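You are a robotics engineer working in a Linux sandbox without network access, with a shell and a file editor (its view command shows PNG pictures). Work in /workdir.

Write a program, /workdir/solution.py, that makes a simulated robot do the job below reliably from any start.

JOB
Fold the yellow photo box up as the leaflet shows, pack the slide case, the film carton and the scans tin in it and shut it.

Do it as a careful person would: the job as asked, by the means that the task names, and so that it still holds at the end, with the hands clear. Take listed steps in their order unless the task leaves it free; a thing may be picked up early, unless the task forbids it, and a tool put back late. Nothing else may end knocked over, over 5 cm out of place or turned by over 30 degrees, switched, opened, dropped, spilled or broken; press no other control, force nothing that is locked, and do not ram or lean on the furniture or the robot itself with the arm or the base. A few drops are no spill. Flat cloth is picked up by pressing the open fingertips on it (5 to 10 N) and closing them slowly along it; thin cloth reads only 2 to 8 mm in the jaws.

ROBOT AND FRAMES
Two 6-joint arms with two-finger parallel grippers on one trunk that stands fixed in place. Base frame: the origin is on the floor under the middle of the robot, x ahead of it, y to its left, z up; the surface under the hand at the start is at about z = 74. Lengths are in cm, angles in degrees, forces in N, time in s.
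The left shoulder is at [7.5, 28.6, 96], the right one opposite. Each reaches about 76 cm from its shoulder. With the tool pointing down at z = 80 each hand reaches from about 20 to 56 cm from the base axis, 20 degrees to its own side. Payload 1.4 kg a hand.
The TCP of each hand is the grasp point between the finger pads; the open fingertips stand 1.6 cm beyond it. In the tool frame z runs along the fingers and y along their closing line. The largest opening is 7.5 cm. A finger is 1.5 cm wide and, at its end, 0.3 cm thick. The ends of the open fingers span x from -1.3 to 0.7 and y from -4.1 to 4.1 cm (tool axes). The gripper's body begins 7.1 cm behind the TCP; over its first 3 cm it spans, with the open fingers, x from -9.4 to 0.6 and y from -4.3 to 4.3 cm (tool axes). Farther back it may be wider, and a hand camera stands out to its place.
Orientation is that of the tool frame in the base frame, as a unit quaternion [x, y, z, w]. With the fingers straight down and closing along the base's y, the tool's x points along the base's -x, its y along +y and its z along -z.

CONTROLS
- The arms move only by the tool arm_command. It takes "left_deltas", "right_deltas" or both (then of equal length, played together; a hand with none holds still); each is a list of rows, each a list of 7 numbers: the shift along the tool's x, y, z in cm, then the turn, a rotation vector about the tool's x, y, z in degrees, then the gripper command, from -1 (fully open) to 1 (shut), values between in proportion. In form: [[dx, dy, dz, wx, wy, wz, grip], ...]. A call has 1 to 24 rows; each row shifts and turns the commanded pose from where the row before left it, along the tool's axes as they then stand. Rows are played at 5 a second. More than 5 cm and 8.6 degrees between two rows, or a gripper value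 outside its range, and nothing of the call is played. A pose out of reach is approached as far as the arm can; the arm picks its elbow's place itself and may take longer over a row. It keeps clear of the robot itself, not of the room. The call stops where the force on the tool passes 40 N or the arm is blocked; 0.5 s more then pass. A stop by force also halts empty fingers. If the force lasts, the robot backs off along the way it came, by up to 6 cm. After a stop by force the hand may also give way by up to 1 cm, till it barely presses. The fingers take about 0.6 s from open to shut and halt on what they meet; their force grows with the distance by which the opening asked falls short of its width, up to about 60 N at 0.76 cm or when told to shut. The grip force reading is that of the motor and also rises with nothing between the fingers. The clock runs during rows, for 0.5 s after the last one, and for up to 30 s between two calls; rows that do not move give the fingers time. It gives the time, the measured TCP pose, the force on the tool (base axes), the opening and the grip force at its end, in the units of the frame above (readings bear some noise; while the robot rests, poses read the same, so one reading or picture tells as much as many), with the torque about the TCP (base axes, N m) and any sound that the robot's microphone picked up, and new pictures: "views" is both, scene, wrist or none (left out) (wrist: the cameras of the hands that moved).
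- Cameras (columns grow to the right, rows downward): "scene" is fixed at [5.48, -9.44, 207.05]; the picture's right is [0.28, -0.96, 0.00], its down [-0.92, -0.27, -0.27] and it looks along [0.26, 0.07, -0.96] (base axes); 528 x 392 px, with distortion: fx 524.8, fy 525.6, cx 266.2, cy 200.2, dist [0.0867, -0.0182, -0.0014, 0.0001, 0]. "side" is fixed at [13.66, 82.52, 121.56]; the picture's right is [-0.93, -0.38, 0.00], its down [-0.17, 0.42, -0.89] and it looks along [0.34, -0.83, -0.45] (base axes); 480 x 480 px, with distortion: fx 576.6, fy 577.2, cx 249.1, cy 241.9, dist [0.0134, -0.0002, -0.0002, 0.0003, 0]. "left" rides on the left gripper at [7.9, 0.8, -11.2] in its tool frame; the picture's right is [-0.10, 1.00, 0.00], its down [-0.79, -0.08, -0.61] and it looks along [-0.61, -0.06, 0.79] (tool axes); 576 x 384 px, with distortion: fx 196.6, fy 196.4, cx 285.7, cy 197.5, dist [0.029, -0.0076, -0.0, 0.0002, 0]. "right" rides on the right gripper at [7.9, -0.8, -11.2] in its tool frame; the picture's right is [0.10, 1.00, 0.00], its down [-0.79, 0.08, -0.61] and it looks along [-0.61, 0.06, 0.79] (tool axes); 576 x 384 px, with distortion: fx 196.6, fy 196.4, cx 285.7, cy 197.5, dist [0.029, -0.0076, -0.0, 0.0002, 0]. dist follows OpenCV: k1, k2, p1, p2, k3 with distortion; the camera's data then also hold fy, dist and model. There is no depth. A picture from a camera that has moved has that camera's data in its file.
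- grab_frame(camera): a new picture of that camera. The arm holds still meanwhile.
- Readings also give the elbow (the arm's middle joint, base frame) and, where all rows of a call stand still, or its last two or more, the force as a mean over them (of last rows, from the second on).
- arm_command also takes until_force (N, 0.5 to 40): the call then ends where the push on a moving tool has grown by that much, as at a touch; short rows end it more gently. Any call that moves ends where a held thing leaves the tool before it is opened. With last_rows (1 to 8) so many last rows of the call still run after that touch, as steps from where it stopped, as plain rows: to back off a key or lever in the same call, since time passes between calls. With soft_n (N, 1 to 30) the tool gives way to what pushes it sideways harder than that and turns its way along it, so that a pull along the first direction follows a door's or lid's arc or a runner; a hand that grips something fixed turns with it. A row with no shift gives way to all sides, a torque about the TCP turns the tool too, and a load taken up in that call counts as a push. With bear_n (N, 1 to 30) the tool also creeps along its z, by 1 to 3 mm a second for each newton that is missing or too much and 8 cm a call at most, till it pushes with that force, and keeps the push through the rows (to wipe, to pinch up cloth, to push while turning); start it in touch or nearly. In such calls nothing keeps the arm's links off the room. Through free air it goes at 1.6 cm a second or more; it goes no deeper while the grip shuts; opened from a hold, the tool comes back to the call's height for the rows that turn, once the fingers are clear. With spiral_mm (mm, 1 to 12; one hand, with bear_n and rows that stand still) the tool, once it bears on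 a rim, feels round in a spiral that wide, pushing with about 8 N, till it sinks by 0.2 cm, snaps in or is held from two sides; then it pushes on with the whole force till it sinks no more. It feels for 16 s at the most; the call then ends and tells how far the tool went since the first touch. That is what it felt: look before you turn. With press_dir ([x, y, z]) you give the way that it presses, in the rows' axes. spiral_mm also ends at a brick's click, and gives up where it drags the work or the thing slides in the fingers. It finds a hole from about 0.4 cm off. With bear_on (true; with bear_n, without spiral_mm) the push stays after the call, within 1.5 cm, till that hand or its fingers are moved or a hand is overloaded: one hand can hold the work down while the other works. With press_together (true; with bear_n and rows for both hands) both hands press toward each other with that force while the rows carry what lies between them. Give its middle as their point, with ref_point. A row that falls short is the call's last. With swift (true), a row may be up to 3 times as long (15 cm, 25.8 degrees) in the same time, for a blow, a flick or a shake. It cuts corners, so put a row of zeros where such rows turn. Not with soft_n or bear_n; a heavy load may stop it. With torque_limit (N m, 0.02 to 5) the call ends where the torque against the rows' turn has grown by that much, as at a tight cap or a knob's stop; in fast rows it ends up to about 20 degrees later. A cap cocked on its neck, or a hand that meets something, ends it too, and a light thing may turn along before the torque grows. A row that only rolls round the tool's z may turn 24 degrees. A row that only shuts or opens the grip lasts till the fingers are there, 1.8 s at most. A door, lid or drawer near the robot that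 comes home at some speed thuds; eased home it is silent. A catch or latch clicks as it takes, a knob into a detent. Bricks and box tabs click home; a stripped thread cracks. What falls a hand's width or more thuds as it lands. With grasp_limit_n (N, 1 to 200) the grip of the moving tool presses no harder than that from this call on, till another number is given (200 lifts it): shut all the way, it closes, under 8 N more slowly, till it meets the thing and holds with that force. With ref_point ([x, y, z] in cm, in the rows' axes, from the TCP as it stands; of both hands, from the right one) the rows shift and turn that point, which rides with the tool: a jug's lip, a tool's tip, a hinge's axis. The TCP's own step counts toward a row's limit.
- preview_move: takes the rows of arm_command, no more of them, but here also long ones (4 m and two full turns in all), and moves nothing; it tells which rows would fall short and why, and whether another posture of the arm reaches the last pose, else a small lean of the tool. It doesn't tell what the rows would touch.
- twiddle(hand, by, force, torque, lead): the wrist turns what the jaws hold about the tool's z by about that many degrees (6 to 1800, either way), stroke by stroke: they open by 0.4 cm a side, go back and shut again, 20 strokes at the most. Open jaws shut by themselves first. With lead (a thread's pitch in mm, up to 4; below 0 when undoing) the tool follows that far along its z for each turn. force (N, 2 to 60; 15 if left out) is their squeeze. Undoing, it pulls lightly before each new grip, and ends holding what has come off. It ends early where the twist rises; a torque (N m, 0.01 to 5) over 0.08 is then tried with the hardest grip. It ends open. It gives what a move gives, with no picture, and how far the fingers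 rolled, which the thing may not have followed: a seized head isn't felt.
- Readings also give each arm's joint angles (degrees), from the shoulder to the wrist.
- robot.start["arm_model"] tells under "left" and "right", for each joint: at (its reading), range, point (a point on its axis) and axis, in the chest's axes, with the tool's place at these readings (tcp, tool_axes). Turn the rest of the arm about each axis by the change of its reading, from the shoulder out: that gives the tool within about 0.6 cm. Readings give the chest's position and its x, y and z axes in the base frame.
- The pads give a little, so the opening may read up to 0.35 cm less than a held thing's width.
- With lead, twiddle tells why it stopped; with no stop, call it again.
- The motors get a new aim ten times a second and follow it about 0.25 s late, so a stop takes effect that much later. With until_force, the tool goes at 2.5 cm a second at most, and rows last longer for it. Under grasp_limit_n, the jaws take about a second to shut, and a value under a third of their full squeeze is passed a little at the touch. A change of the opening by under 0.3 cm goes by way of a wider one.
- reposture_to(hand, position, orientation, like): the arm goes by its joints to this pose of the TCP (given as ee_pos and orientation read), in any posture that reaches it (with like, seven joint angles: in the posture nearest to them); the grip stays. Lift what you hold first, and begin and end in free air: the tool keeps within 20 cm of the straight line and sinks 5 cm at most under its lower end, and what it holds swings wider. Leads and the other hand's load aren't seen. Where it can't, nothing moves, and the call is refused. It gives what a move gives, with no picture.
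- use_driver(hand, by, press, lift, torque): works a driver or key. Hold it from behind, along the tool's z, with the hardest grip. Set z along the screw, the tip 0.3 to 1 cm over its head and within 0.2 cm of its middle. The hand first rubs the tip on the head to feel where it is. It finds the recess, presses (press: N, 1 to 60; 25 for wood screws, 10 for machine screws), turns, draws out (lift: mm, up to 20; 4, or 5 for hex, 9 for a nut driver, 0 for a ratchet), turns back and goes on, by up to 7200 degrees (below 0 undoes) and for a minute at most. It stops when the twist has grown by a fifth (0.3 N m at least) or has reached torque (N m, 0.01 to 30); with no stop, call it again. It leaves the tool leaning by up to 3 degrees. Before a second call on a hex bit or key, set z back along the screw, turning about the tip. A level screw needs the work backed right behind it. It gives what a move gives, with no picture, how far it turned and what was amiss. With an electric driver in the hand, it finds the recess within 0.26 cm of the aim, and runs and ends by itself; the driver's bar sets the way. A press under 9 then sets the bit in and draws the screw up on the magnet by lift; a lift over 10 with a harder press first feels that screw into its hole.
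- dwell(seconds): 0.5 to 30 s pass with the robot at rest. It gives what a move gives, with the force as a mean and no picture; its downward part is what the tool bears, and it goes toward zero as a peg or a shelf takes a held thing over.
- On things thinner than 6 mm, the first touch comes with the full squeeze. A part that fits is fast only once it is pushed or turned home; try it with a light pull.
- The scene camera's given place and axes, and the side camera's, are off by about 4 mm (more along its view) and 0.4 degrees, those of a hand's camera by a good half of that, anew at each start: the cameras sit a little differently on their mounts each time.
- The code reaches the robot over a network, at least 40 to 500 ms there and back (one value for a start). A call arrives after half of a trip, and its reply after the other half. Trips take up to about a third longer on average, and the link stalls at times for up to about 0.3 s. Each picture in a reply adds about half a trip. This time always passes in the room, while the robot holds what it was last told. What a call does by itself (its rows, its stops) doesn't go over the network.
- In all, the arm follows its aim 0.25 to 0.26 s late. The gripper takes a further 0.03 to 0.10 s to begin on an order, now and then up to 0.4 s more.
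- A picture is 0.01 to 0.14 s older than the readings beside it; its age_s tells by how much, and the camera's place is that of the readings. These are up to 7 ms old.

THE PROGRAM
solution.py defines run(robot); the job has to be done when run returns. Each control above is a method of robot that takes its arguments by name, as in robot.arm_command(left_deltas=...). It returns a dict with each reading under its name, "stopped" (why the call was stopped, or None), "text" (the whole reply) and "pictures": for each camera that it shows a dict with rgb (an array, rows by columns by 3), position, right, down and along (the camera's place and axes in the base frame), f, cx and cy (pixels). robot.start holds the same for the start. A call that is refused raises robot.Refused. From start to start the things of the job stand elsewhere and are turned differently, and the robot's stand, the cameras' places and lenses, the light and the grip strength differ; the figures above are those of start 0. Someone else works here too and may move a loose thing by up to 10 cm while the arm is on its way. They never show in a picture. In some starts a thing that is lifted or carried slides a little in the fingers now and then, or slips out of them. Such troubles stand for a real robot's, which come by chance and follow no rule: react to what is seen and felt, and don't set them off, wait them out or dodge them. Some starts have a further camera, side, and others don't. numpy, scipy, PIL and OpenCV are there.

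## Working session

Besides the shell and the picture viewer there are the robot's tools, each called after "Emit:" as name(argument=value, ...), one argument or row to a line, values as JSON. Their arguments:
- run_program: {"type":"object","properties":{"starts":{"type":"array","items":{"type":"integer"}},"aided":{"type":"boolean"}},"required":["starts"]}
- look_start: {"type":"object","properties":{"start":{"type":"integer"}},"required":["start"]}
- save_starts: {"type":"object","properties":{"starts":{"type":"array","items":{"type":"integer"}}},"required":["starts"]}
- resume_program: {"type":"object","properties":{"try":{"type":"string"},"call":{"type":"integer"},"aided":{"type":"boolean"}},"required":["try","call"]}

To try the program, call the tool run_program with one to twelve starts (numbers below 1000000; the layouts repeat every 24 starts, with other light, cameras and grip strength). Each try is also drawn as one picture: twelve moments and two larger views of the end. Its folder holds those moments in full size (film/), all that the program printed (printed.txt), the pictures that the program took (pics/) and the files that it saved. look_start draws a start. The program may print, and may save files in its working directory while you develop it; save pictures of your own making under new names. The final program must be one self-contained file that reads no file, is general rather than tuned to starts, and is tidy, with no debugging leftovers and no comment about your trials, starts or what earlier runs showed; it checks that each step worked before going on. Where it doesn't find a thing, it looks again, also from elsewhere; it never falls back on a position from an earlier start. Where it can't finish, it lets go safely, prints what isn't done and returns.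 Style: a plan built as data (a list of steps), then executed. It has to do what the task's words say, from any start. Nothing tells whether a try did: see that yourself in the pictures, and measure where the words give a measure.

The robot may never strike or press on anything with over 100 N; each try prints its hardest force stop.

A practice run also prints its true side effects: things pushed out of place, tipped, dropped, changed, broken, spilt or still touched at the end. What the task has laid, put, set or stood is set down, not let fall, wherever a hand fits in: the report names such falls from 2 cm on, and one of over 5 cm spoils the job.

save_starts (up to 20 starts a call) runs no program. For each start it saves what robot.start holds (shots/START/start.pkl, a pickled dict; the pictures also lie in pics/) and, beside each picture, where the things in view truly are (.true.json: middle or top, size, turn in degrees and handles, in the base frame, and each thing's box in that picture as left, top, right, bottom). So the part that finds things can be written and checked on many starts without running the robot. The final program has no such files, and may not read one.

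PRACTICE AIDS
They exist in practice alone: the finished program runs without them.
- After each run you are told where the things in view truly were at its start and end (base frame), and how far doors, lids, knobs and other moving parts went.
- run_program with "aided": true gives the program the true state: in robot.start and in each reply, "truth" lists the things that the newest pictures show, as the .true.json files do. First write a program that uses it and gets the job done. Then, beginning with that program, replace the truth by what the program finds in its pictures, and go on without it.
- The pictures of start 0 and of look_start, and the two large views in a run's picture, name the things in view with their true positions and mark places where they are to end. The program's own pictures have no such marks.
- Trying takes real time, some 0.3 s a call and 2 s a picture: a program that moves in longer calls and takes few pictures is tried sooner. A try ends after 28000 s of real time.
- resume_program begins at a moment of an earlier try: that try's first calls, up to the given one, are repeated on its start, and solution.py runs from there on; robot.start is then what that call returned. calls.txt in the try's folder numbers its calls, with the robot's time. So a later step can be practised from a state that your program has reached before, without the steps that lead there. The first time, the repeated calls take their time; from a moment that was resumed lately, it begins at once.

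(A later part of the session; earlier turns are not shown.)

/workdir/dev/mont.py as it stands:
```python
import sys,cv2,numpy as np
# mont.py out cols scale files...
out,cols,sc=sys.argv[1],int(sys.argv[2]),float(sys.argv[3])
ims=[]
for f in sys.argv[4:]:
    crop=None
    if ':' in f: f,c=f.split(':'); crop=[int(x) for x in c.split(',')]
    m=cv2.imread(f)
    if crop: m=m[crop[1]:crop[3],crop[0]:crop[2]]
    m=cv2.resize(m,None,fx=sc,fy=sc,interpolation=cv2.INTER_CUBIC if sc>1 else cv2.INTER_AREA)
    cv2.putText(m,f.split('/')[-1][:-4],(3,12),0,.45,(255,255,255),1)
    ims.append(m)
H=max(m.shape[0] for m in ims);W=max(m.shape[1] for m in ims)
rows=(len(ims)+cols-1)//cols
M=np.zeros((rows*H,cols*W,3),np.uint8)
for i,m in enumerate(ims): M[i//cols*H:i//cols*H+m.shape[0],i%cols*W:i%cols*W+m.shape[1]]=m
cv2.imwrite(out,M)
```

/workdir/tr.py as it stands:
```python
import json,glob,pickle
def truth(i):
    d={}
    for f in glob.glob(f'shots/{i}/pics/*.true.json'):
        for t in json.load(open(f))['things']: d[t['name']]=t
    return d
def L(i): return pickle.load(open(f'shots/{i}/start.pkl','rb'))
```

```bash
cd /workdir; cat src/g_kmove.py; cat src/d_wthings.py
```

```text
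# ---------------------------------------------------------------- moving the box and the things
SLIDE = 2.2   # how far a thing may slide down in the jaws


class Mover(Worker):
    """Slides the box to where the arms can work on it, and picks up and sets down the things."""

    def fits(self, places, angles=None):
        """Whether the card is clear of the leaflet and, where it stands up, of the robot's beam."""
        rim = self.card(angles, parts=['rim'])[::6]
        p, R = frame(places)
        points = p[:, None] + rim @ transposed(R)
        return (self.leaflet_gap(points) > 1.5).all(1) & ((points[..., 0] > 18) | (rim[:, 2] < 2)).all(1)

    def raised_sides(self):
        return [side for side in ('left side', 'right side') if self.angle(side) > 45]

    def serves(self, stroke, place, angles=None, limit=BEARABLE - 2):
        """Whether a stroke can be done well with the box at this place, once the things are out of the way."""
        return self.supported(stroke, place) and self.consider(stroke, frame(place), self.things, angles)[0] < limit

    def find_place(self, steps):
        """The place for the box that serves the longest run of the coming steps, with room for error.

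        All places are rated roughly, then the best ones in full.  A flat blank is only slid a little, for one step.
        """
        here, states, gains, rated = self.belief['box'], [{}], [], []
        costs, going = norm((PLACES - here) / [20, 20, 45]) + 1.5 * norm((PLACES - MIDST) / [8, 6, 12]), self.fits(PLACES)
        if not self.raised_sides():
            steps, costs, going = steps[:1], norm((PLACES - here) / 3), going & (abs(PLACES[:, 2] - here[2]) <= 2.5)
        for place in self.letdowns:
            costs += 2.5 * (norm((PLACES - place) / [2.5, 3.5, 7]) < 1)
        for k, step in enumerate(steps):
            states.append({**states[-1], **step.leaves})
            cost = np.full(len(PLACES), 25.0)
            going[going] = self.supported(step.stroke, PLACES[going]) & self.fits(PLACES[going], states[-1])
            if going.any():
                cost[going] = np.minimum(step.stroke.rough_costs(PLACES[going]), 25)
            going &= cost < BEARABLE - 2
            steady = uniform_filter(cost.reshape([len(axis) for axis in AXES]), 3, mode='nearest').ravel()
            gains.append(going * 0.93 ** k * (4 - np.minimum(steady, 12) / 4))
        gains = np.array(gains)
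        while gains[0].any():
            i = np.where(gains[0] > 0, costs - gains.sum(0), np.inf).argmin()
            if i in rated:
                return PLACES[i]
            rated.append(i)
            run, passable = 0, self.fits(np.linspace(here, PLACES[i], 6)[2:]).all()
            while (passable and run < len(steps) and gains[run, i]
                   and self.serves(steps[run].stroke, PLACES[i], states[run], BEARABLE - (4.5 if run else 2))):
                run += 1
            if run < len(steps) and gains[run, i]:
                gains[run:, norm((PLACES - PLACES[i]) / [2.5, 3.5, 7]) < 1] = 0
        raise Failed('there is no place for the box where the arms can do that')

    def relocate(self, steps):
        """Clears the things away and slides the box, so that the first of the steps is within reach."""
        self.let_go()
        self.search(self.loose())
        stroke, here = steps[0].stroke, self.belief['box'].copy()
        stays = self.serves(stroke, here)
        place = here if stays else self.find_place(steps)
        p, R = frame(np.linspace(here, place, 8))
        swept = p[:, None] + self.card()[::5] @ transposed(R)
        arm = self.consider(stroke, frame(place), self.things)[3].reshape(-1, 3)
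        busy = cKDTree(np.vstack([*swept, arm[arm[:, 2] < TABLE + 7]])[:, :2])
        for thing in self.loose():
            if busy.query(self.body(thing)[:, :2])[0].min() < 3:
                self.set_aside(thing, busy)
        for _ in range(0 if stays else 4):
            self.carry(place)
            off = norm((self.belief['box'] - place) / [1.5, 1.5, 5 if self.raised_sides() else np.inf])
            if off < 1 and self.serves(stroke, self.belief['box']):
                break
            if off < 0.3:
                self.letdowns.append(place)
                break

    def carry(self, place):
        """Takes the box by a raised side wall and slides it toward a place (x, y, yaw), as far as one grip allows."""
        here = self.belief['box'].copy()
        strokes = [carry_stroke(side, self.angle(side)) for side in self.raised_sides()]
        for share, limit in ((1, 5), (0.7, 5), (1, BEARABLE), (0.7, BEARABLE), (0.45, BEARABLE), (0.25, BEARABLE)):
            places = np.linspace(here, here + share * (place - here), 5)
            options = [self.grip_for(stroke, hand, places) for stroke in strokes for hand in HANDS]
            cost, hand, i, spheres, stroke = min(options, key=lambda option: option[0], default=[np.inf] * 5)
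            if cost < limit:
                break
        else:
            p, R = frame(here)
            way = (place - here) * [1, 1, 0]
            return self.drag(p + grid([-5, 0, 5], [-4, 3, 10], CARD) @ R.T, unit(way) * min(norm(way), 10), 'box')
        stroke.hand, stroke.stance = hand, stroke.stances[i]
        self.make_way(OTHER[hand], spheres)
        self.come_over(stroke)
        self.trace(stroke, stroke.ways[1])
        self.arms.grip(hand, 0.0, rows=4, grasp_limit_n=12)
        p, R, _ = stroke.poses(frame(places[1:, None]), stroke.ways[1])
        self.arms.follow(hand, p, R, speed=10, spin=25, rest=1)
        self.belief.expect('box', places[-1], [0.8, 0.8, 3])
        self.trace(stroke, stroke.ways[::-1], rest=1)
        self.look(hand)

    def grip_for(self, stroke, hand, places):
        """The best stance in which the hand can take the box through places: cost, hand, stance, spheres, stroke."""
        p, R, _ = stroke.poses(frame(places[0]), stroke.ways, stroke.stances)
        numbers, costs, _ = postures(hand, p, R, 4.5, stroke.costs, self.room(stroke.touched))
        p, R, _ = stroke.poses(frame(places), stroke.ways[1], stroke.stances[numbers])
        room = self.room([*PANELS, *self.things])
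        cost, _, i, spheres, _ = choose(p, R, np.full(len(places), 4.5), costs, room, hands=[hand])
        return cost, hand, None if i is None else numbers[i], spheres, stroke

    def drag(self, spots, way, what):
        """Presses the shut fingertips on one of the spots and slides the box or the thing under them along a way."""
        spot, tilt, bearing, twist = grid(range(len(spots)), [0, 20, 35, 48], range(0, 360, 30), range(0, 360, 45)).T
        R = turn(np.c_[cosd(bearing), sind(bearing), 0 * bearing], tilt) @ turn(Z, twist) @ DOWN
        p = (spots[spot.astype(int)] - R @ (TIP * Z))[:, None] + [5 * Z, 0 * Z, way / 2, way]
        R = np.repeat(R[:, None], 4, 1)
        _, hand, i, spheres, _ = choose(p, R, np.zeros(4), (tilt / 25) ** 2, self.room(PANELS if what == 'box' else [what]))
        if hand is None:
            raise Failed('it cannot be reached')
        p, R = p[i], R[i]
        self.make_way(OTHER[hand], spheres)
        self.go(hand, p[0], R[0])
        self.arms.grip(hand, 0.0, rows=3, grasp_limit_n=25)
        self.arms.settle(hand, p[1] + Z, R[1])
        pushes = np.outer([0, 3, 3], unit(way)) - 9 * Z
        self.arms.follow(hand, p[1:], R[1:], pushes=pushes, points=p[1:] + R[1:] @ (TIP * Z), speed=4)
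        self.arms.follow(hand, p[3] + 6 * Z, R[3], rest=1)
        if what == 'box':
            self.belief.expect('box', self.belief['box'] + way, [2, 2, 8])
            self.look(hand)
        else:
            self.search([what])

    def set_aside(self, thing, busy):
        """Puts a thing on a free spot of the table, away from the busy points and handy for the right hand."""
        spots, radius = grid(np.arange(24, 62, 2.0), np.arange(-50, 50, 2.0), 0), norm(thing.size[:2]) / 2
        for _ in range(4):
            others = [norm((spots - other.place)[:, :2]) for other in self.loose() if other is not thing]
            spare = np.array([busy.query(spots[:, :2])[0] - 1.5, -self.table.outside(spots), self.leaflet_gap(spots) - 2.5,
                              np.min(others, 0, initial=99) - 4.5 + 0 * spots[:, 0]]) - radius
            costs = np.maximum(2.5 - spare, 0).sum(0) + np.maximum(8 - spare[0], 0) / 2.5
            costs += norm((spots - thing.place)[:, :2]) / 30
            costs += norm((spots - HANDY) / 16) + np.maximum(norm(spots - [6, -30, 0]) - 44, 0) / 2
            good = np.flatnonzero((spare > 0).all(0))
            best = good[np.argsort(costs[good])][:120]
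            spot, yaw = grid(np.r_[best[:6], best[6::5]], np.arange(0, 360, 30)).T
            if not len(best):
                break
            if self.transfer(thing, spots[spot.astype(int)] + np.outer(yaw, Z), costs[spot.astype(int)]):
                return
            self.drag(thing.at(thing.place, thing.size * Z), self.free_way(thing), thing)
        raise Failed(f'the {thing.name} cannot be moved out of the way')

    def free_way(self, thing):
        """A way along which a thing can be slid to where it lies freer and handier."""
        length, bearing = grid([4, 9], np.arange(0, 360, 20)).T
        ways, (p, R) = length[:, None] * np.c_[cosd(bearing), sind(bearing), 0 * bearing], self.belief.box()
        others = [self.body(other) for other in self.things if other is not thing]
        tree, ends = cKDTree(np.vstack([p + self.card() @ R.T, *others])[:, :2]), thing.place + ways
        gaps = tree.query(thing.at(np.linspace(thing.place, ends, 4, axis=1), thing.body[::5])[..., :2])[0].min(-1)
        safe = (gaps.min(1) > min(gaps[0, 0], 2) - 0.5) & (self.table.outside(ends) < -5) & (self.leaflet_gap(ends) > 6)
        if not safe.any():
            raise Failed(f'the {thing.name} cannot be reached')
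        return ways[np.where(safe, np.maximum(5 - gaps[:, -1], 0) + norm((ends - HANDY)[:, :2]) / 4, np.inf).argmin()]

    def plan_transfer(self, thing, targets, costs, floor):
        """The cheapest way to take a thing to one of the targets: hand, grasp, target, carrying height and spheres."""
        gp, gR, skew, grasp_costs = grasps(thing)
        room, best, width = self.room([thing], slack=0.7), (np.inf,) + (None,) * 5, thing.size[1]
        targets = np.c_[targets[:, :2], thing.place[2] + (targets[:, 2] - thing.place[2] + 180) % 360 - 180]
        routes = np.linspace(thing.place, targets, 21, axis=1)
        p, R = frame(thing.place)
        pick = p + apply(R, gp), R @ gR
        gaps, needed = room.opening(*pick), np.where(skew, np.inf if floor else OPEN, width + 1.3)
        grasp_costs += np.where(gaps >= needed, 0.8 * (OPEN - gaps), np.inf)
        for height in (8.8, 12, 20) if floor else (4.8, 8.8, 12, 20):
            tall = cKDTree(room.tree.data[room.tree.data[:, 2] > TABLE + height - SLIDE - 0.6, :2])
            clear = np.flatnonzero(tall.query(routes[..., :2])[0].min(1) > norm(thing.size[:2]) / 2 + 0.8)
            for hand in HANDS:
                p, R = pick[0][:, None] + np.outer([height, 0], Z), np.repeat(pick[1][:, None], 2, 1)
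                numbers, pick_costs = (part[:26] for part in postures(hand, p, R, width + 1.3, grasp_costs, room)[:2])
                if not len(numbers) * len(clear):
                    continue
                p, R = frame(routes[clear][:, None, [0, 5, 10, 15, 20, 20]])
                p, R = p + apply(R, gp[numbers, None]) + np.outer([height] * 5 + [floor], Z), R @ gR[numbers, None]
                tight = np.array([[room.opening(ends + lift * Z, axes) for ends, axes in zip(p[:, :, -1], R[:, :, -1])]
                                  for lift in (0, 0.8)]) < width + 0.6
                total = costs[clear, None] + pick_costs + np.where(tight[1], np.inf, 2 * tight[0])
                p, R = p.reshape(-1, 6, 3), R.reshape(-1, 6, 3, 3)
                cost, _, i, spheres, _ = choose(p, R, np.full(6, width + 1), total.ravel(), room, hands=[hand])
                if cost < best[0]:
                    g = numbers[i % len(numbers)]
                    best = cost, hand, (gp[g], gR[g], skew[g]), routes[clear[i // len(numbers)], -1], height, spheres
            if best[1]:
                break
        return best[1:]

    def transfer(self, thing, targets, costs, floor=0.0):
        """Picks a thing up and sets it down at the best of the targets (x, y, yaw); gives False if none can be reached.

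        If it comes to rest equally high at two places, it has slid down in the jaws and stands well.
        If it cannot be set down after all, it is put back.
        """
        def pose(places, lift):
            p, R = frame(places)
            return p + R @ grasp[0] + lift * Z, R @ grasp[1]

        def land(place, floor):
            self.arms.settle(hand, *pose(place, min(height - 0.7, 5.5)))
            above = np.inf
            for _ in range(3):
                self.keeps(hand, thing)
                before, above = above, self.lower(hand, *pose(place, floor))
                if above < 1.3 or above < SLIDE + 0.8 and abs(above - before) < 0.4:
                    return place
                self.arms.follow(hand, *pose(place, floor + above + 1))
                place = place + 0.7 * self.way_out(thing, place, above)
                self.arms.settle(hand, *pose(place, floor + above + 1))
            self.arms.follow(hand, *pose(place, height))

        def release(place):
            self.arms.grip(hand, min(width + 1.1, OPEN), rows=4)
            self.arms.follow(hand, *pose(place, height), rest=1)
            thing.place = place
            self.spot(hand, thing)

        for _ in range(3):
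            hand, grasp, target, height, spheres = self.plan_transfer(thing, targets, costs, floor)
            if hand is None:
                return False
            planned, box = thing.place, self.belief['box'].copy()
            self.make_way(OTHER[hand], spheres)
            self.go(hand, *pose(planned, height))
            self.arms.grip(hand, OPEN, rows=4)
            self.spot(hand, thing)
            start, lying = thing.place, CARD * self.in_box(thing.place)
            gap = self.room([thing]).opening(*pose(start, lying))
            if norm((thing.place - planned) / [3, 3, 20]) < 1 and gap > thing.size[1] + 0.8:
                break
        else:
            raise Failed(f'the {thing.name} cannot be taken')
        self.arms.settle(hand, *pose(start, max(thing.size[2] + 0.3, 5.5 * (gap < OPEN))), gap)
        self.arms.follow(hand, *pose(start, lying), speed=4, rest=1)
        self.arms.grip(hand, 0.0, rows=6, grasp_limit_n=22)
        width = self.arms.gap(hand)
        if not -0.35 < width - thing.size[1] < 0.08 + 0.07 * abs(grasp[2]):
            self.arms.shun(hand)
            self.arms.grip(hand, gap, rows=4)
            self.arms.follow(hand, *pose(start, height))
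            raise Failed(f'the jaws have not taken the {thing.name} well')
        route, place = np.linspace(start, target, 7), None
        self.arms.follow(hand, *pose(route, height), speed=10, spin=30, rest=1)
        self.keeps(hand, thing)
        if not floor:
            place = land(target, floor)
        elif self.stays(hand):
            place = land(self.in_room(self.in_box_frame(target, box)), floor)
        if place is not None:
            release(place)
            return True
        self.arms.shun(hand)
        self.arms.follow(hand, *pose(route[::-1], height), speed=10, spin=30)
        place = land(start, lying)
        if place is None:
            place = start
            self.lower(hand, *pose(place, lying))
        release(place)
        raise Failed(f'the {thing.name} had to be put back')

    def stays(self, hand):
        """Whether the hand's camera shows the box about where it was."""
        try:
            self.confirm(hand)
        except Failed:
            return False
        return True

    def lower(self, hand, p, R):
        """Goes down toward a pose until what the hand holds bears on something; gives the height that is left."""
        for _ in range(4):
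            stopped = self.arms.follow(hand, p - 0.6 * Z, R, speed=2.5, rest=1, until_force=7.0)
            above = (self.arms.pose(hand)[0] - p)[2]
            if above < 0.5 or not stopped:
                break
            self.arms.shift(hand, -0.5 * Z, speed=2)
            self.arms.wait(0.5)
            if above - (self.arms.pose(hand)[0] - p)[2] < 0.2:
                break
        return (self.arms.pose(hand)[0] - p)[2]

    def way_out(self, thing, place, above):
        """Which way a thing has to go that has come to rest so far above the floor."""
        outline = Outline(thing.at(place, thing.corners))
        others = [self.body(other) for other in self.things if other is not thing and other.size[2] > above - 0.8]
        p, R = self.belief.box()
        card = self.card()
        points = np.vstack([*others, p + card[card[:, 2] > 1] @ R.T])
        return unit((place - points[outline.outside(points).argmin()]) * [1, 1, 0])

    def keeps(self, hand, thing):
        if self.arms.gap(hand) < thing.size[1] - 0.85:
            raise Failed(f'the {thing.name} slipped out of the jaws')

    def in_box_frame(self, place, box=None):
        box = self.belief['box'] if box is None else box
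        return (place - box) @ turn(Z, box[2])

    def in_room(self, places):
        return self.belief['box'] + places @ self.belief.box()[1].T

    def in_box(self, place):
        return (abs(self.in_box_frame(place)[:2]) < [8.65, 7.65]).all()

    def spot(self, hand, thing):
        """Takes a close look at a thing through the camera of the hand that is over it."""
        view = self.view(hand)
        self.belief.fit(view)
        view.eye, view.axes = self.belief.camera(view)
        eye, axes = self.belief.camera_in_box(view)

        def behind_card(rays):
            depth = card_depth(panel_poses(self.belief.angles()), eye, rays @ axes.T)
            return np.isfinite(depth) & (eye[2] + np.nan_to_num(depth, posinf=0) * (rays @ axes[2]) > thing.size[2] + 0.4)

        hidden = view.mask(behind_card, 3)
        for other in self.things:
            if other is not thing and other.packed is not None:
                pixels = view.project(view.local(self.body(other)))
                if np.isfinite(pixels).all():
                    cv2.fillConvexPoly(hidden, cv2.convexHull(pixels.astype(np.int32)), 1.0)
        place, merit = thing.fit(Colours(view, self.things), thing.place, 3, CARD * self.in_box(thing.place), hidden)
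        if merit < 0.3:
            raise Failed(f'the {thing.name} is not where it was')
        thing.place = place

    def slots(self, thing):
        """Free places for a thing in the box frame and their costs; the slots may be mirrored either way."""
        places = grid(np.arange(-5, 5.05, 0.1), np.arange(-4, 4.6, 0.1), thing.slot[2])
        packed = [other for other in self.things if other.packed is not None]

        def misplaced(thing, places, mirror):
            return norm((places - thing.slot * mirror - [0, 0.3, 0])[..., :2]) ** 2

        mirrors = grid([-1, 1], [-1, 1], 1)
        misfits = np.array([sum(misplaced(other, other.packed, mirror) for other in packed) for mirror in mirrors])
        mirrors = mirrors[misfits < misfits.min() + 6]
        costs = np.min([3 * misplaced(thing, places, mirror) + 1 - mirror[1] for mirror in mirrors], 0)
        beyond = (abs(thing.at(places, thing.corners)[..., :2] - [0, 0.3]) - [6.7, 5.4]).max((1, 2))
        costs += np.where((beyond < 0.8) & (costs < 8), 12 * np.maximum(beyond, 0) ** 2, np.inf)
        for other in packed:
            theirs = other.at(other.packed, other.corners)
            apart = np.maximum(Outline(theirs).beyond(thing.at(places, thing.corners)),
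                               Outline(thing.corners).beyond((theirs - places[:, None] * [1, 1, 0]) @ turn(Z, places[:, 2])))
            costs += np.where(apart > 0.3, 12 * np.maximum(1.4 - apart, 0) ** 2, np.inf)
        picked = []
        for i in np.argsort(costs)[:np.isfinite(costs).sum()]:
            if len(picked) < 24 and all(norm((places[i] - places[j]) / [1, 1, 45]) > 0.55 for j in picked):
                picked.append(i)
        if not picked:
            raise Failed(f'there is no room in the box for the {thing.name}')
        which, yaw = grid(picked, np.arange(0, 360, 30 if thing.round else 180)).T
        return places[which.astype(int)] + np.outer(yaw, Z), costs[which.astype(int)]

    def pack(self, thing):
        """Sets a thing down on the floor of the box, by way of a handier spot on the table if need be."""
        self.let_go()
        self.watch(self.view('scene'))
        for _ in range(5):
            self.within_reach(pack_stroke(), self.things)
            places, costs = self.slots(thing)
            moved = self.transfer(thing, self.in_room(places), costs, CARD)
            reach = abs(thing.at(self.in_box_frame(thing.place), thing.corners)[:, :2] - [0, 0.3])
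            if (reach < ([7.4, 6.3] if moved else [8.1, 6.8])).all():
                thing.packed = self.in_box_frame(thing.place)
                return
            if not moved:
                p, R = self.belief.box()
                self.set_aside(thing, cKDTree((p + self.card()[::5] @ R.T)[:, :2]))
        raise Failed(f'the {thing.name} does not lie well in the box')


class Outline:
    """The convex outline of some points, seen from above."""

    def __init__(self, points):
        self.sides = ConvexHull(points[:, :2]).equations

    def outside(self, points):
        """How far outside it the points lie; below zero within it."""
        return (points[..., :2] @ self.sides[:, :2].T + self.sides[:, 2]).max(-1)

    def beyond(self, shapes):
        """How far each of several sets of points lies beyond one of its sides as a whole."""
        return (shapes[..., :2] @ self.sides[:, :2].T + self.sides[:, 2]).min(-2).max(-1)


def find_table(view, place):
    """The outline of the reddish wood that the box lies on, with the glare on it."""
    def patches(wood):
        wood = (wood & (yellow < 0.1)).reshape(150, -1).astype(np.uint8)
        return spots[cv2.morphologyEx(wood, cv2.MORPH_OPEN, np.ones((7, 7))).ravel() > 0]

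    spots = grid(np.arange(10, 85, 0.5), np.arange(-60, 65, 0.5), TABLE)
    red, green, yellow = (np.nan_to_num(view.sample(cv2.blur(image, (3, 3)), view.local(spots)))
                          for image in (view.rgb[..., 0], view.rgb[..., 1], view.yellow))
    near = (norm(spots[:, :2] - place[:2]) < 28) & (yellow < 0.1) & (red > 1.15 * green)
    warmth = (red - green) / np.sqrt(green + 10)
    warmth /= np.median(warmth[near])
    plain = patches(warmth > 0.68)
    glare = (green > np.median(green[near])) & ((spots >= plain.min(0)) & (spots <= plain.max(0))).all(1)
    return Outline(patches(warmth > np.where(glare, 0.4, 0.68)))


class Colours:
    """How much each pixel of a view has the colour of each thing, and how much it is white like a label or a glare."""

    def __init__(self, view, things):
        smooth = cv2.GaussianBlur(view.rgb, (0, 0), 0.7)
        red, green, blue = np.moveaxis(smooth, -1, 0)
        wood = (red > 1.12 * green) & (red < 1.8 * green) & (green > 1.08 * blue) & (view.yellow < 0.1) & (green > 40)
        wood |= not wood.any()
        self.view, self.own = view, {}
        for thing in things:
            hue = (smooth @ thing.colour / (smooth.sum(-1) + 30)).astype(np.float32)
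            hue -= max(np.median(hue[wood]), 0) + 0.015
            share = np.clip(1.4 * hue / np.maximum(cv2.dilate(hue, np.ones((5, 5))), 0.05), 0, 1)
            self.own[thing] = share * (1 - view.yellow) * (smooth.sum(-1) > 60) * view.clear
        usual = (cv2.blur(blue * wood, (71, 71)) + 0.02 * np.median(blue[wood])) / (cv2.blur(wood * 1.0, (71, 71)) + 0.02)
        self.white = np.clip((blue / usual - 1.2) / 0.6, 0, 1) * view.clear


def cover(image, shapes):
    """For each convex shape, given by pixels on and in it, the sum of the image over it."""
    sums, totals = np.pad(image.cumsum(1), ((0, 0), (1, 0))), np.zeros(len(shapes))
    for i in np.flatnonzero(np.isfinite(shapes).all((1, 2))):
        hull = cv2.convexHull(shapes[i].astype(np.float32))[:, 0]
        hull = np.roll(hull, -hull[:, 1].argmin(), 0)
        low = hull[:, 1].argmax()
        rows = np.arange(max(int(hull[0, 1]) + 1, 0), min(int(hull[low, 1]) + 1, len(sums)))
        sides = hull[:low + 1], np.roll(hull[::-1], 1, 0)[:len(hull) - low + 1]
        ends = np.sort([np.interp(rows, side[:, 1], side[:, 0]) + 0.5 for side in sides], 0)
        values = map_coordinates(sums, [[rows, rows], np.clip(ends, 0, image.shape[1])], order=1)
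        totals[i] = (values[1] - values[0]).sum()
    return totals


class Thing:
    """One of the things to pack: a block, or a drum if it is round.  Its slot is its place in the box."""

    def __init__(self, name, size, colour, slot, round_=False):
        self.name, self.size, self.colour, self.slot, self.round = name, np.array(size), colour, np.array(slot), round_
        way = np.arange(0, 360, 15)
        rim = np.c_[cosd(way), sind(way), 0 * way] / 2 if round_ else grid([-0.5, 0.5], [-0.5, 0.5], [0])
        self.corners = np.vstack([rim, rim + Z]) * size
        body = grid(*[np.linspace(-0.5, 0.5, int(edge / 0.6) + 2) for edge in size])
        self.body = np.vstack([(body[norm(body[:, :2]) <= (0.5 if round_ else 1)] + Z / 2) * size, self.corners])
        self.place, self.packed = None, None

    def at(self, places, points, floor=0.0):
        """Where points of the thing are when it lies at each of the places."""
        p, R = frame(places)
        return p[..., None, :] + floor * Z + points @ transposed(R)

    def fit(self, colours, guess, span, floor=0.0, hidden=0.0):
        """The place within span of the guess where the thing's top covers the most of its colours, and how well it does.

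        Its sides may lie in the dark, so they lose little where they show no colour.
        """
        view, own = colours.view, colours.own[self]
        foreign = np.maximum(sum(colours.own.values()) - 2 * own, 0)
        like = np.minimum(own + colours.white * (1 - np.minimum(foreign, 1)), 1) * (1 - hidden)
        unlike = view.clear * (1 - hidden) - like
        place, turns, top = np.array(guess, float), 90.0 * (not self.round), self.corners[:, 2] > 0
        for count in (4, 2, 2, 2, 2):
            steps = np.linspace(-1, 1, 2 * count + 1)
            places = place + grid(steps * span, steps * span, np.unique(steps * turns))
            shapes = view.project(view.local(self.at(places, self.corners, floor)))
            best = (cover(like - 0.15 * unlike, shapes) - 0.85 * cover(unlike, shapes[:, top])).argmax()
            place, span, turns = places[best], span / count, turns / count
        shape = np.nan_to_num(shapes[best])
        whole, ringed = shape[None], 1.4 * shape[None] - 0.4 * shape.mean(0)
        area = max(cover(np.ones_like(own), whole[:, top])[0], 30)
        merit = cover(like - unlike, whole[:, top]) - cover(like + foreign * (1 - hidden), ringed) + cover(like, whole)
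        return place, (merit[0] + min(2 * cover(own, whole)[0], 0.3 * area)) / area

    def candidates(self, colours):
        """The places in a whole view that look like the thing, with their merits."""
        view, found = colours.view, []
        patches = cv2.morphologyEx((colours.own[self] + colours.white > 0.55).astype(np.uint8), cv2.MORPH_OPEN, np.ones((3, 3)))
        _, _, stats, middles = cv2.connectedComponentsWithStats(patches)
        for area, middle in zip(stats[1:, cv2.CC_STAT_AREA], middles[1:]):
            ray = view.axes @ view.rays(middle)[0]
            distance = (TABLE + self.size[2] - view.eye[2]) / min(ray[2], -0.2)
            if 5 < area * (distance / view.picture['f']) ** 2 < 130:
                found.append(self.fit(colours, (view.eye + distance * ray) * [1, 1, 0], 3))
        return found


def make_things():
    return [Thing('slide case', (7.5, 5.5, 2.2), (-0.7, -0.1, 0.7), (-3.6, 0, 90)),
            Thing('film carton', (6.0, 3.8, 3.8), (-0.7, 1, -0.3), (3.6, 3.1, 0)),
            Thing('scans tin', (5.0, 5.0, 1.9), (1, -2, 1), (3.7, -2.7, 0), round_=True)]
```

```bash
cd /workdir; ls runs/060_start203/pics | grep png | tr '\n' ' '; echo; ls runs/060_start203/film; python3 dev/mont.py /tmp/a.png 2 1.3 runs/060_start203/pics/300_right.png runs/060_start203/pics/308_left.png runs/060_start203/pics/314_left.png
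```

```text
000_left.png 000_right.png 000_scene.png 000_side.png 001_left.png 002_right.png 005_scene.png 006_scene.png 009_right.png 012_scene.png 015_right.png 025_left.png 032_left.png 039_left.png 047_left.png 050_scene.png 053_right.png 062_left.png 065_scene.png 068_right.png 077_left.png 081_left.png 091_left.png 103_left.png 116_left.png 127_left.png 140_left.png 143_scene.png 146_right.png 151_left.png 157_left.png 160_left.png 167_left.png 173_left.png 180_left.png 187_left.png 195_left.png 202_left.png 210_left.png 218_left.png 222_scene.png 223_scene.png 226_right.png 228_scene.png 231_right.png 236_left.png 241_left.png 244_left.png 253_left.png 263_left.png 269_right.png 275_right.png 283_right.png 291_right.png 300_right.png 308_left.png 314_left.png 322_left.png 327_left.png 336_right.png 341_right.png 345_scene.png 348_right.png 352_scene.png 353_scene.png 356_right.png 360_scene.png 361_scene.png 364_right.png 368_scene.png 369_scene.png 372_right.png 376_scene.png 377_scene.png 380_right.png 384_scene.png 385_scene.png 388_right.png 392_scene.png 393_scene.png 396_right.png 400_scene.png 401_scene.png 404_right.png 408_scene.png 409_scene.png 412_right.png 416_scene.png 417_scene.png 420_right.png 424_scene.png 425_scene.png 428_right.png 
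00_0s.png
01_40s.png
02_78s.png
03_159s.png
04_259s.png
05_359s.png
06_497s.png
07_540s.png
08_559s.png
09_588s.png
10_609s.png
11_629s.png
```

View /workdir/runs/060_start203/film.png

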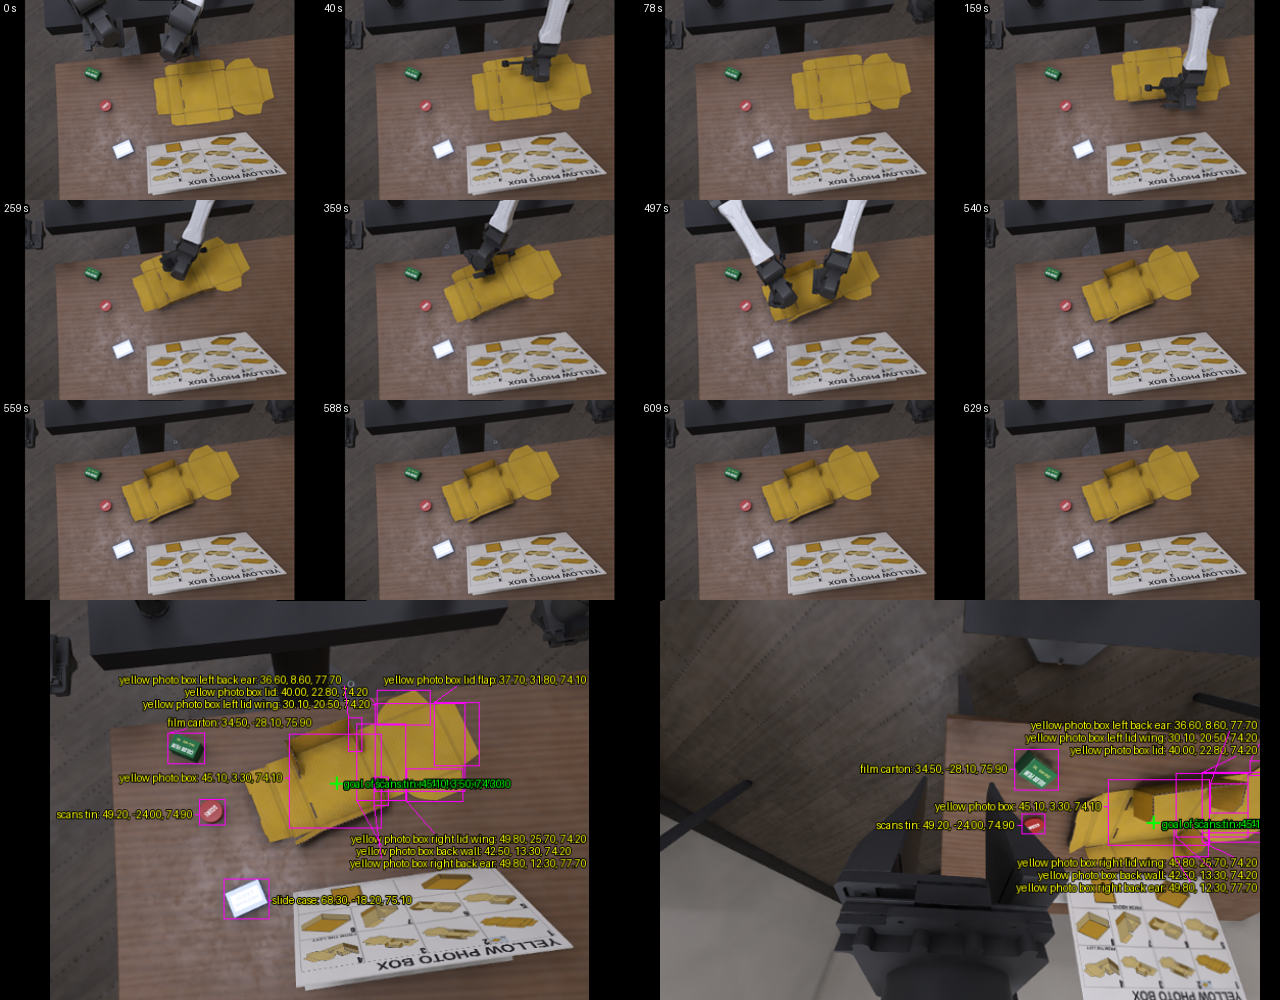

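```bash
cd /workdir; P=runs/060_start203/pics; python3 dev/mont.py /tmp/a.png 2 1.1 $P/231_right.png $P/356_right.png $P/353_scene.png $P/341_right.png; cat $P/356_right.json | head -c 900; sed -n 1,60p dev/mock.py
```

```text
{"position": [25.16, -28.89, 111.17], "right": [-0.1205, 0.9927, 0.0006], "down": [0.7934, 0.0959, 0.6011], "along": [0.5966, 0.0729, -0.7993], "f": 196.6, "cx": 285.7, "cy": 197.5, "fy": 196.4, "dist": [0.029, -0.0076, -0.0, 0.0002, 0], "model": "radial", "age_s": 0.097}# kinematic mock of the whole job: mock.py START [v]
import sys,os,time,traceback
sys.path.insert(0,'.')
from tr import *
import glob as G
exec(''.join(open(f).read() for f in sorted(G.glob('src/[a-h]_*.py'))))
np.set_printoptions(suppress=True,precision=1,linewidth=200)
i=int(sys.argv[1]); V=len(sys.argv)>2; st=L(i); TR=truth(i)
class Mock:
    Refused=RuntimeError
    def __init__(s): s.start=st; s.s={k:v for k,v in st.items()}; s.s['text']=''; s.s['stopped']=None; s.n=0; s.width=0
    def out(s): s.n+=1; return dict(s.s)
    def arm_command(s,left_deltas=None,right_deltas=None,**k):
        for h,rows in (('left',left_deltas),('right',right_deltas)):
            if not rows: continue
            assert len(rows)<=24
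            p=np.array(s.s[h+'_ee_pos']);R=Rotation.from_quat(s.s[h+'_orientation']).as_matrix()
            for r in rows:
                assert norm(np.array(r[:3]))<=5 and norm(np.array(r[3:6]))<=8.6 and abs(r[6])<=1 and all(type(v)==float for v in r),r
                p=p+R@r[:3];R=R@turn(r[3:6])
            s.s[h+'_ee_pos']=list(p); s.s[h+'_orientation']=list(Rotation.from_matrix(R).as_quat())
            s.s[h+'_finger_gap']=max((1-r[6])*3.75,s.width)
        s.s['time_s']+=.7+.2*len(left_deltas or right_deltas); s.s['heard']='click' if 1 else None
        return s.out()
    def reposture_to(s,hand,position,orientation):
        s.s[hand+'_ee_pos']=list(position); s.s[hand+'_orientation']=list(orientation); s.s['time_s']+=2.5; return s.out()
    def grab_frame(s,camera): return s.out()
    def dwell(s,seconds): s.s['time_s']+=seconds; return s.out()
M=Mock(); W={}
def f1(v): return '['+' '.join(f'{x:.0f}' for x in v)+']'
def say(*a): print(*a,end='\n' if V else ' ',flush=True)
def survey(s):
    views=[s.view(n) for n in ('left','right','scene')]
    b=TR['yellow photo box']; s.belief.expect('box',[*b['centre'][:2],b['yaw']],[.1]*3)
    s.table=find_table(views[2],s.belief['box']); p,R=s.belief.box(); card=p+s.card(parts=['face'])[::3]@R.T
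    for v in views: v.hide(card,np.full(len(card),3.0))
    s.leaflet=find_leaflet(views,s.table,p) if i!=13 else np.array([53.3,10,6.2]); s.views=views
    for h in HANDS: s.arms.swing(h,PARK[h])
    for t in s.things:
        T=TR.get(t.name)
        W[t]=np.array([*T['centre'][:2],T['yaw']]) if T else np.array([30.,-30+9*s.things.index(t),0]); t.place=W[t]
    say(f'#{i}',f1(s.belief['box']),*[f1(t.place) for t in s.things if V])
    Worker.view=lambda s,n:None
Worker.survey=survey
def look(s,n,*h):
    for k in h: s.belief.expect(k,s.belief[k][0]+(15 if s.belief[k][0]>60 and 'wall' not in k and 'ear' not in k else -12 if k=='inner wall' and s.belief[k][0]>25 else 0))
    for k in HINGES:
        if 'side' in k and s.belief[k][0]>79: s.belief.expect(k,84)
        if 'wing' in k and s.belief[k][0]>88: s.belief.expect(k,92)
Worker.look=look
def watch(s,v):
    for t in s.things:
        if t.packed is None: t.place=W[t]
Worker.watch=watch
def spot(s,h,t): W[t]=t.place; M.width=t.size[1]-.1 if M.width==0 and not getattr(t,'up',0) else 0; t.up=bool(M.width)
Mover.spot=spot
def decide(s,v,g):
    for k,a in g[0].items(): s.expect(k,a)
    return True
Belief.decide=decide
```

View /tmp/a.png

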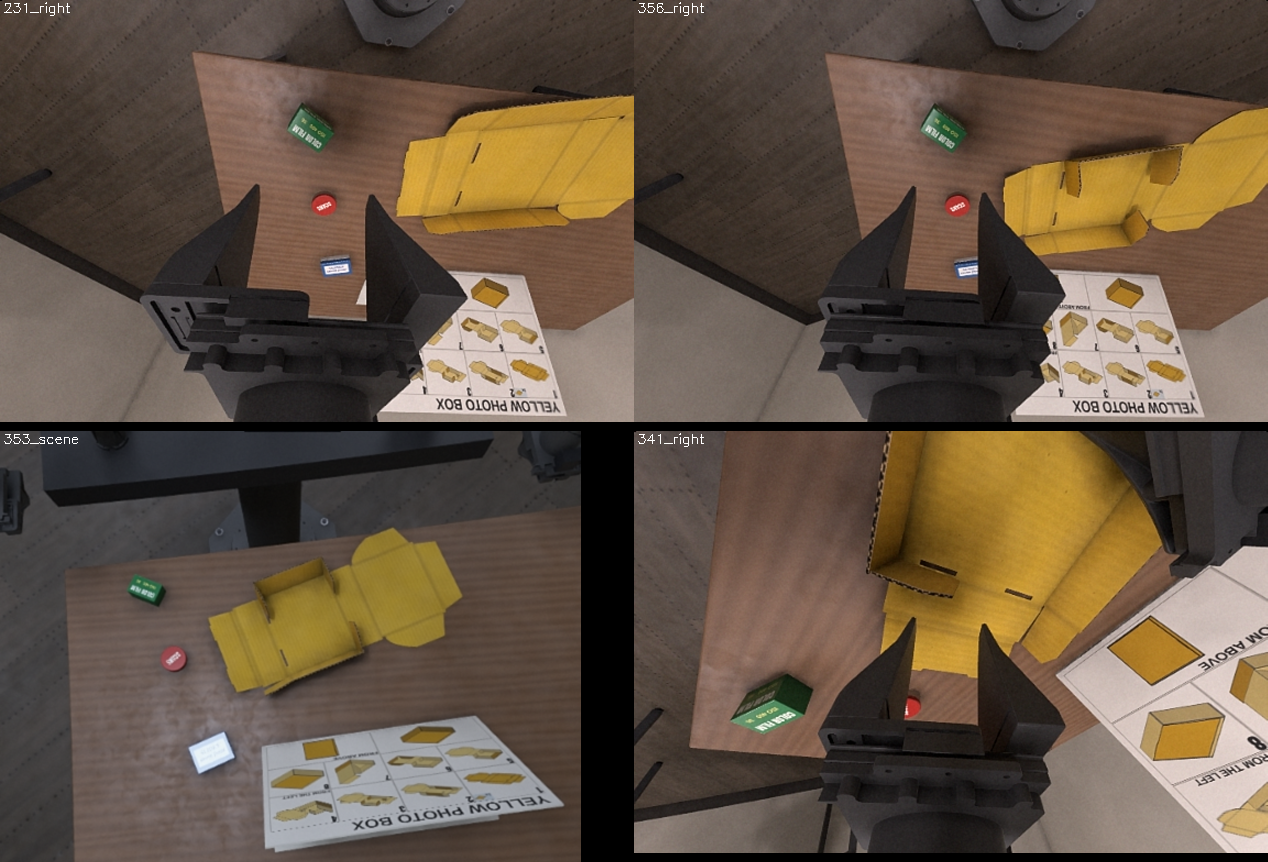

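```bash
cd /workdir; cat src/b_arm.py | sed -n 1,108p; sed -n 1,75p src/d_vision.py; cat tr.py
```

```text
# ---------------------------------------------------------------- the arms
HANDS = {'left': 1, 'right': -1}
OTHER = {'left': 'right', 'right': 'left'}
JOINT_RANGE = np.array([[-148, 173], [-88, 118], [2, 175], [-88, 88], [2, 178], [-118, 118.0]])
STIFFNESS = np.array([200, 380, 290, 14, 11, 9.0])      # N m per radian
TCP = np.array([4.4, 0, 16.63])                         # from the wrist, tool axes
TIP = 1.6                                               # fingertips beyond the TCP
OPEN = 7.5
UPPER_ARM, FOREARM, WRIST = 26.4, np.array([-6, 0, 24.5]), 7.4


def chain(hand, q):
    """Points, axes and link frames of the six joints."""
    s = HANDS[hand]
    p = np.broadcast_to(np.array([6, 30.0 * s, 96]), q.shape[:-1] + (3,))
    R = np.eye(3)
    points, axes, frames = [], [], []
    links = ((-s * Z, 2 * X), (Y, UPPER_ARM * Z), (Y, FOREARM), (Y, WRIST * Z), (-s * X, 0 * X), (-s * Z, TCP))
    for i, (axis, link) in enumerate(links):
        R = R @ turn(axis, q[..., i] - 90 * (i == 4))
        points.append(p)
        axes.append(R @ axis)
        frames.append(R)
        p = p + R @ link
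    return np.stack(points + [p], -2), np.stack(axes, -2), frames


def tool_pose(hand, q):
    points, _, frames = chain(hand, q)
    return points[..., 6, :], frames[5]


def leeway(q):
    """How many degrees the joints keep from their limits, and the elbow from being straight."""
    return np.minimum(np.minimum(q - JOINT_RANGE[:, 0], JOINT_RANGE[:, 1] - q).min(-1), q[..., 2] - 27)


def joints_for(hand, p, R):
    """Joint angles for tool poses, and how many degrees they keep from the limits."""
    s = HANDS[hand]
    wrist = p - R @ TCP - [6, 30 * s, 96]
    yaw = heading(wrist)
    M = turn(Z, -yaw) @ R
    pitch = np.degrees(np.arctan2(M[..., 0, 2], M[..., 2, 2])) % 360
    r = norm(wrist[..., :2]) - 2 - WRIST * sind(pitch)
    z = wrist[..., 2] - WRIST * cosd(pitch)
    fore = norm(FOREARM)
    k = (r * r + z * z - UPPER_ARM ** 2 - fore ** 2) / (2 * UPPER_ARM * fore)
    bend = np.degrees(np.arccos(np.clip(k, -1, 1)))
    shoulder = np.degrees(np.arctan2(r, z) - np.arctan2(fore * sind(bend), UPPER_ARM + fore * cosd(bend)))
    elbow = bend + np.degrees(np.arctan2(-FOREARM[0], FOREARM[2]))
    q = np.stack([-s * yaw, shoulder, elbow, pitch - shoulder - elbow,
                  90 + s * np.degrees(np.arcsin(np.clip(M[..., 1, 2], -1, 1))),
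                  -s * np.degrees(np.arctan2(M[..., 1, 0], M[..., 1, 1]))], -1)
    return q, leeway(q) - 100 * np.maximum(k - 1, 0)


def spheres_along(rods, spacing):
    """Rows of (link, x, y, z, radius) that fill the given rods."""
    return np.array([[link, *centre, radius] for link, a, b, radius in rods
                     for centre in np.linspace(a, b, int(norm(np.subtract(a, b)) / spacing) + 2)])


# Links: 0 forearm, 1 wrist, 2 gripper body and camera, 3 upper arm.
ARM_SHAPE = spheres_along([
    (0, (-3, 0, -22), (0, 0, -2), 3.7), (0, (0.6, -1.8, 0.7), (0.6, 1.8, 0.7), 3.2),
    (1, (-7.5, 0, 0.8), (-3, 0, 0.4), 2.8), (1, (-7.3, 0, -2.3), (1.4, 0, -2.9), 2.8),
    (2, (-4.4, 0, -18.1), (-4.4, 0, -12), 2.9), (2, (-8.6, -3.9, -8.5), (-8.6, 3.9, -8.5), 1.1),
    (2, (-0.6, -4.0, -8.0), (-0.6, 4.0, -8.0), 1.1), (2, (-5.9, -3.7, -8.4), (-3.3, -3.7, -8.4), 1.1),
    (2, (-5.9, 3.7, -8.4), (-3.3, 3.7, -8.4), 1.1), (2, (2, 0, -12.2), (6, 0, -12.2), 0.9),
    (2, (8.6, -0.5, -12.1), (8.6, 0.5, -12.1), 1.7), (3, (0, 0, -14), (0, 0, 0), 4.5)], 3.0)
# One finger, from its pad's face outward.
FINGER_SHAPE = spheres_along([
    (2, (0.2, 0.25, 1.3), (0.4, 2.3, -6.4), 0.3), (2, (-0.6, 0.25, 1.2), (-9.3, 2.3, -6.2), 0.3),
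    (2, (-2.5, 0.3, -0.5), (-9.2, 0.3, -6.2), 0.3), (2, (0.4, 0.3, -1), (0.4, 0.3, -6.4), 0.3)], 1.4)
RADII = np.r_[ARM_SHAPE[:, 4], FINGER_SHAPE[:, 4], FINGER_SHAPE[:, 4]]


def arm_spheres(hand, q, gap):
    """Centres of the spheres that stand for the arm; RADII gives their sizes."""
    points, _, frames = chain(hand, q)
    parts = []
    for link, (point, frame) in enumerate(((3, 2), (4, 3), (6, 5), (2, 1))):
        parts.append(points[..., point, None, :] + ARM_SHAPE[ARM_SHAPE[:, 0] == link, 1:4] @ transposed(frames[frame]))
    finger = FINGER_SHAPE[:, 1:4] + np.asarray(gap)[..., None, None] / 2 * Y
    for mirror in (1, -1):
        parts.append(points[..., 6, None, :] + (finger * [1, mirror, 1]) @ transposed(frames[5]))
    return np.concatenate(parts, -2)


BEAM = np.array([0, 0, 82.7]), np.array([16.2, 43.7, 3.7])   # the robot's cross beam: middle and half size


def trunk_gap(spheres):
    """Clearance between an arm and the cross beam."""
    out = abs(spheres - BEAM[0]) - BEAM[1]
    return (norm(np.maximum(out, 0)) + np.minimum(out.max(-1), 0) - RADII).min(-1)


def arms_gap(many, other, which=slice(None)):
    """Clearance of each arm posture in many from all the postures in other, going by all spheres or some of them."""
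    many, other, radii = many[..., which, :], other[..., which, :], RADII[which]
    a, b = many.reshape(-1, 3), other.reshape(-1, 3)
    theirs = np.tile(radii, len(b) // len(radii))
    gaps = np.concatenate([(cdist(part, b) - theirs).min(1) for part in np.array_split(a, len(a) // 500 + 1)])
    return (gaps.reshape(many.shape[:-1]) - radii).min(-1)


# ---------------------------------------------------------------- seeing
HINGES = [name for name in PANELS if name != 'base']


def camera_axes(picture):
    return Rotation.from_matrix(np.array([picture['right'], picture['down'], picture['along']]).T).as_matrix()


class View:
    """A picture, with the joint angles of the arm that took it."""

    def __init__(self, name, picture, mount):
        self.name, self.picture = name, picture
        self.pose = np.array(picture['position'], float), camera_axes(picture)
        if mount:
            R = self.pose[1] @ mount[1].T
            self.joints = joints_for(name, self.pose[0] - R @ mount[0], R)[0]
        self.rgb = picture['rgb'].astype(np.float32)
        red, green, blue = np.moveaxis(self.rgb, -1, 0)
        self.light = (red + green + blue) / 3
        self.tint = green - blue
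        self.yellow = np.clip((self.tint / (3 * self.light + 20) - 0.12) / 0.12, 0, 1) * (red > 0.9 * green)
        self.clear = np.ones(self.light.shape, np.float32)
        self.eye, self.axes = self.pose

    def local(self, points):
        return (points - self.eye) @ self.axes

    def project(self, local):
        """Pixels of points given in the camera's axes; NaN where it cannot see them."""
        c = self.picture
        k1, k2, p1, p2, k3 = c['dist']
        depth = np.where(local[..., 2] > 0.4 * norm(local), local[..., 2], np.nan)
        x, y = local[..., 0] / depth, local[..., 1] / depth
        r = x * x + y * y
        s = 1 + r * (k1 + r * (k2 + r * k3))
        return np.stack([c['cx'] + c['f'] * (x * s + 2 * p1 * x * y + p2 * (r + 2 * x * x)),
                         c['cy'] + c['fy'] * (y * s + 2 * p2 * x * y + p1 * (r + 2 * y * y))], -1)

    def rays(self, pixels):
        c = self.picture
        K = np.array([[c['f'], 0, c['cx']], [0, c['fy'], c['cy']], [0, 0, 1]])
        flat = cv2.undistortPoints(np.asarray(pixels, float).reshape(-1, 1, 2), K, np.array(c['dist'], float))
        return unit(np.c_[flat[:, 0], np.ones(len(flat))])

    def sample(self, image, local):
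        """The image's values at points given in the camera's axes; NaN outside it."""
        pixels = np.nan_to_num(self.project(local), nan=-9.0)
        return map_coordinates(image, [pixels[..., 1], pixels[..., 0]], order=1, cval=np.nan, output=np.float32)

    def mask(self, covered, step=4):
        """An image of where a test of the rays (camera's axes) comes out true."""
        rows, columns = (range(step // 2, size, step) for size in self.clear.shape)
        coarse = covered(self.rays(grid(rows, columns)[:, ::-1])).reshape(len(rows), -1)
        return cv2.resize(coarse.astype(np.float32), self.clear.shape[::-1])

    def hide(self, centres, radii):
        """Marks what these spheres may cover as not clear."""
        local = self.local(centres)
        ahead = (norm(local) > radii + 3) & (local[:, 2] > 0)
        tangents = np.sqrt(norm(local[ahead]) ** 2 - radii[ahead] ** 2)
        self.clear *= 1 - self.mask(lambda rays: (rays @ local[ahead].T > tangents).any(1))

    def hide_block(self, middle, half):
        """Marks what a block along the base's axes covers as not clear."""
        def covered(rays):
            near, far = np.sort((middle + np.array([[-half], [half]]) - self.eye) / (rays @ self.axes.T + 1e-9), 0)
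            return np.maximum(near.max(1), 0) < far.min(1)

        self.clear *= 1 - self.mask(covered)


class Belief:
    """Gaussian estimate of the box (place, hinge angles) and of the errors of arms and cameras."""

import json,glob,pickle
def truth(i):
    d={}
    for f in glob.glob(f'shots/{i}/pics/*.true.json'):
        for t in json.load(open(f))['things']: d[t['name']]=t
    return d
def L(i): return pickle.load(open(f'shots/{i}/start.pkl','rb'))
```

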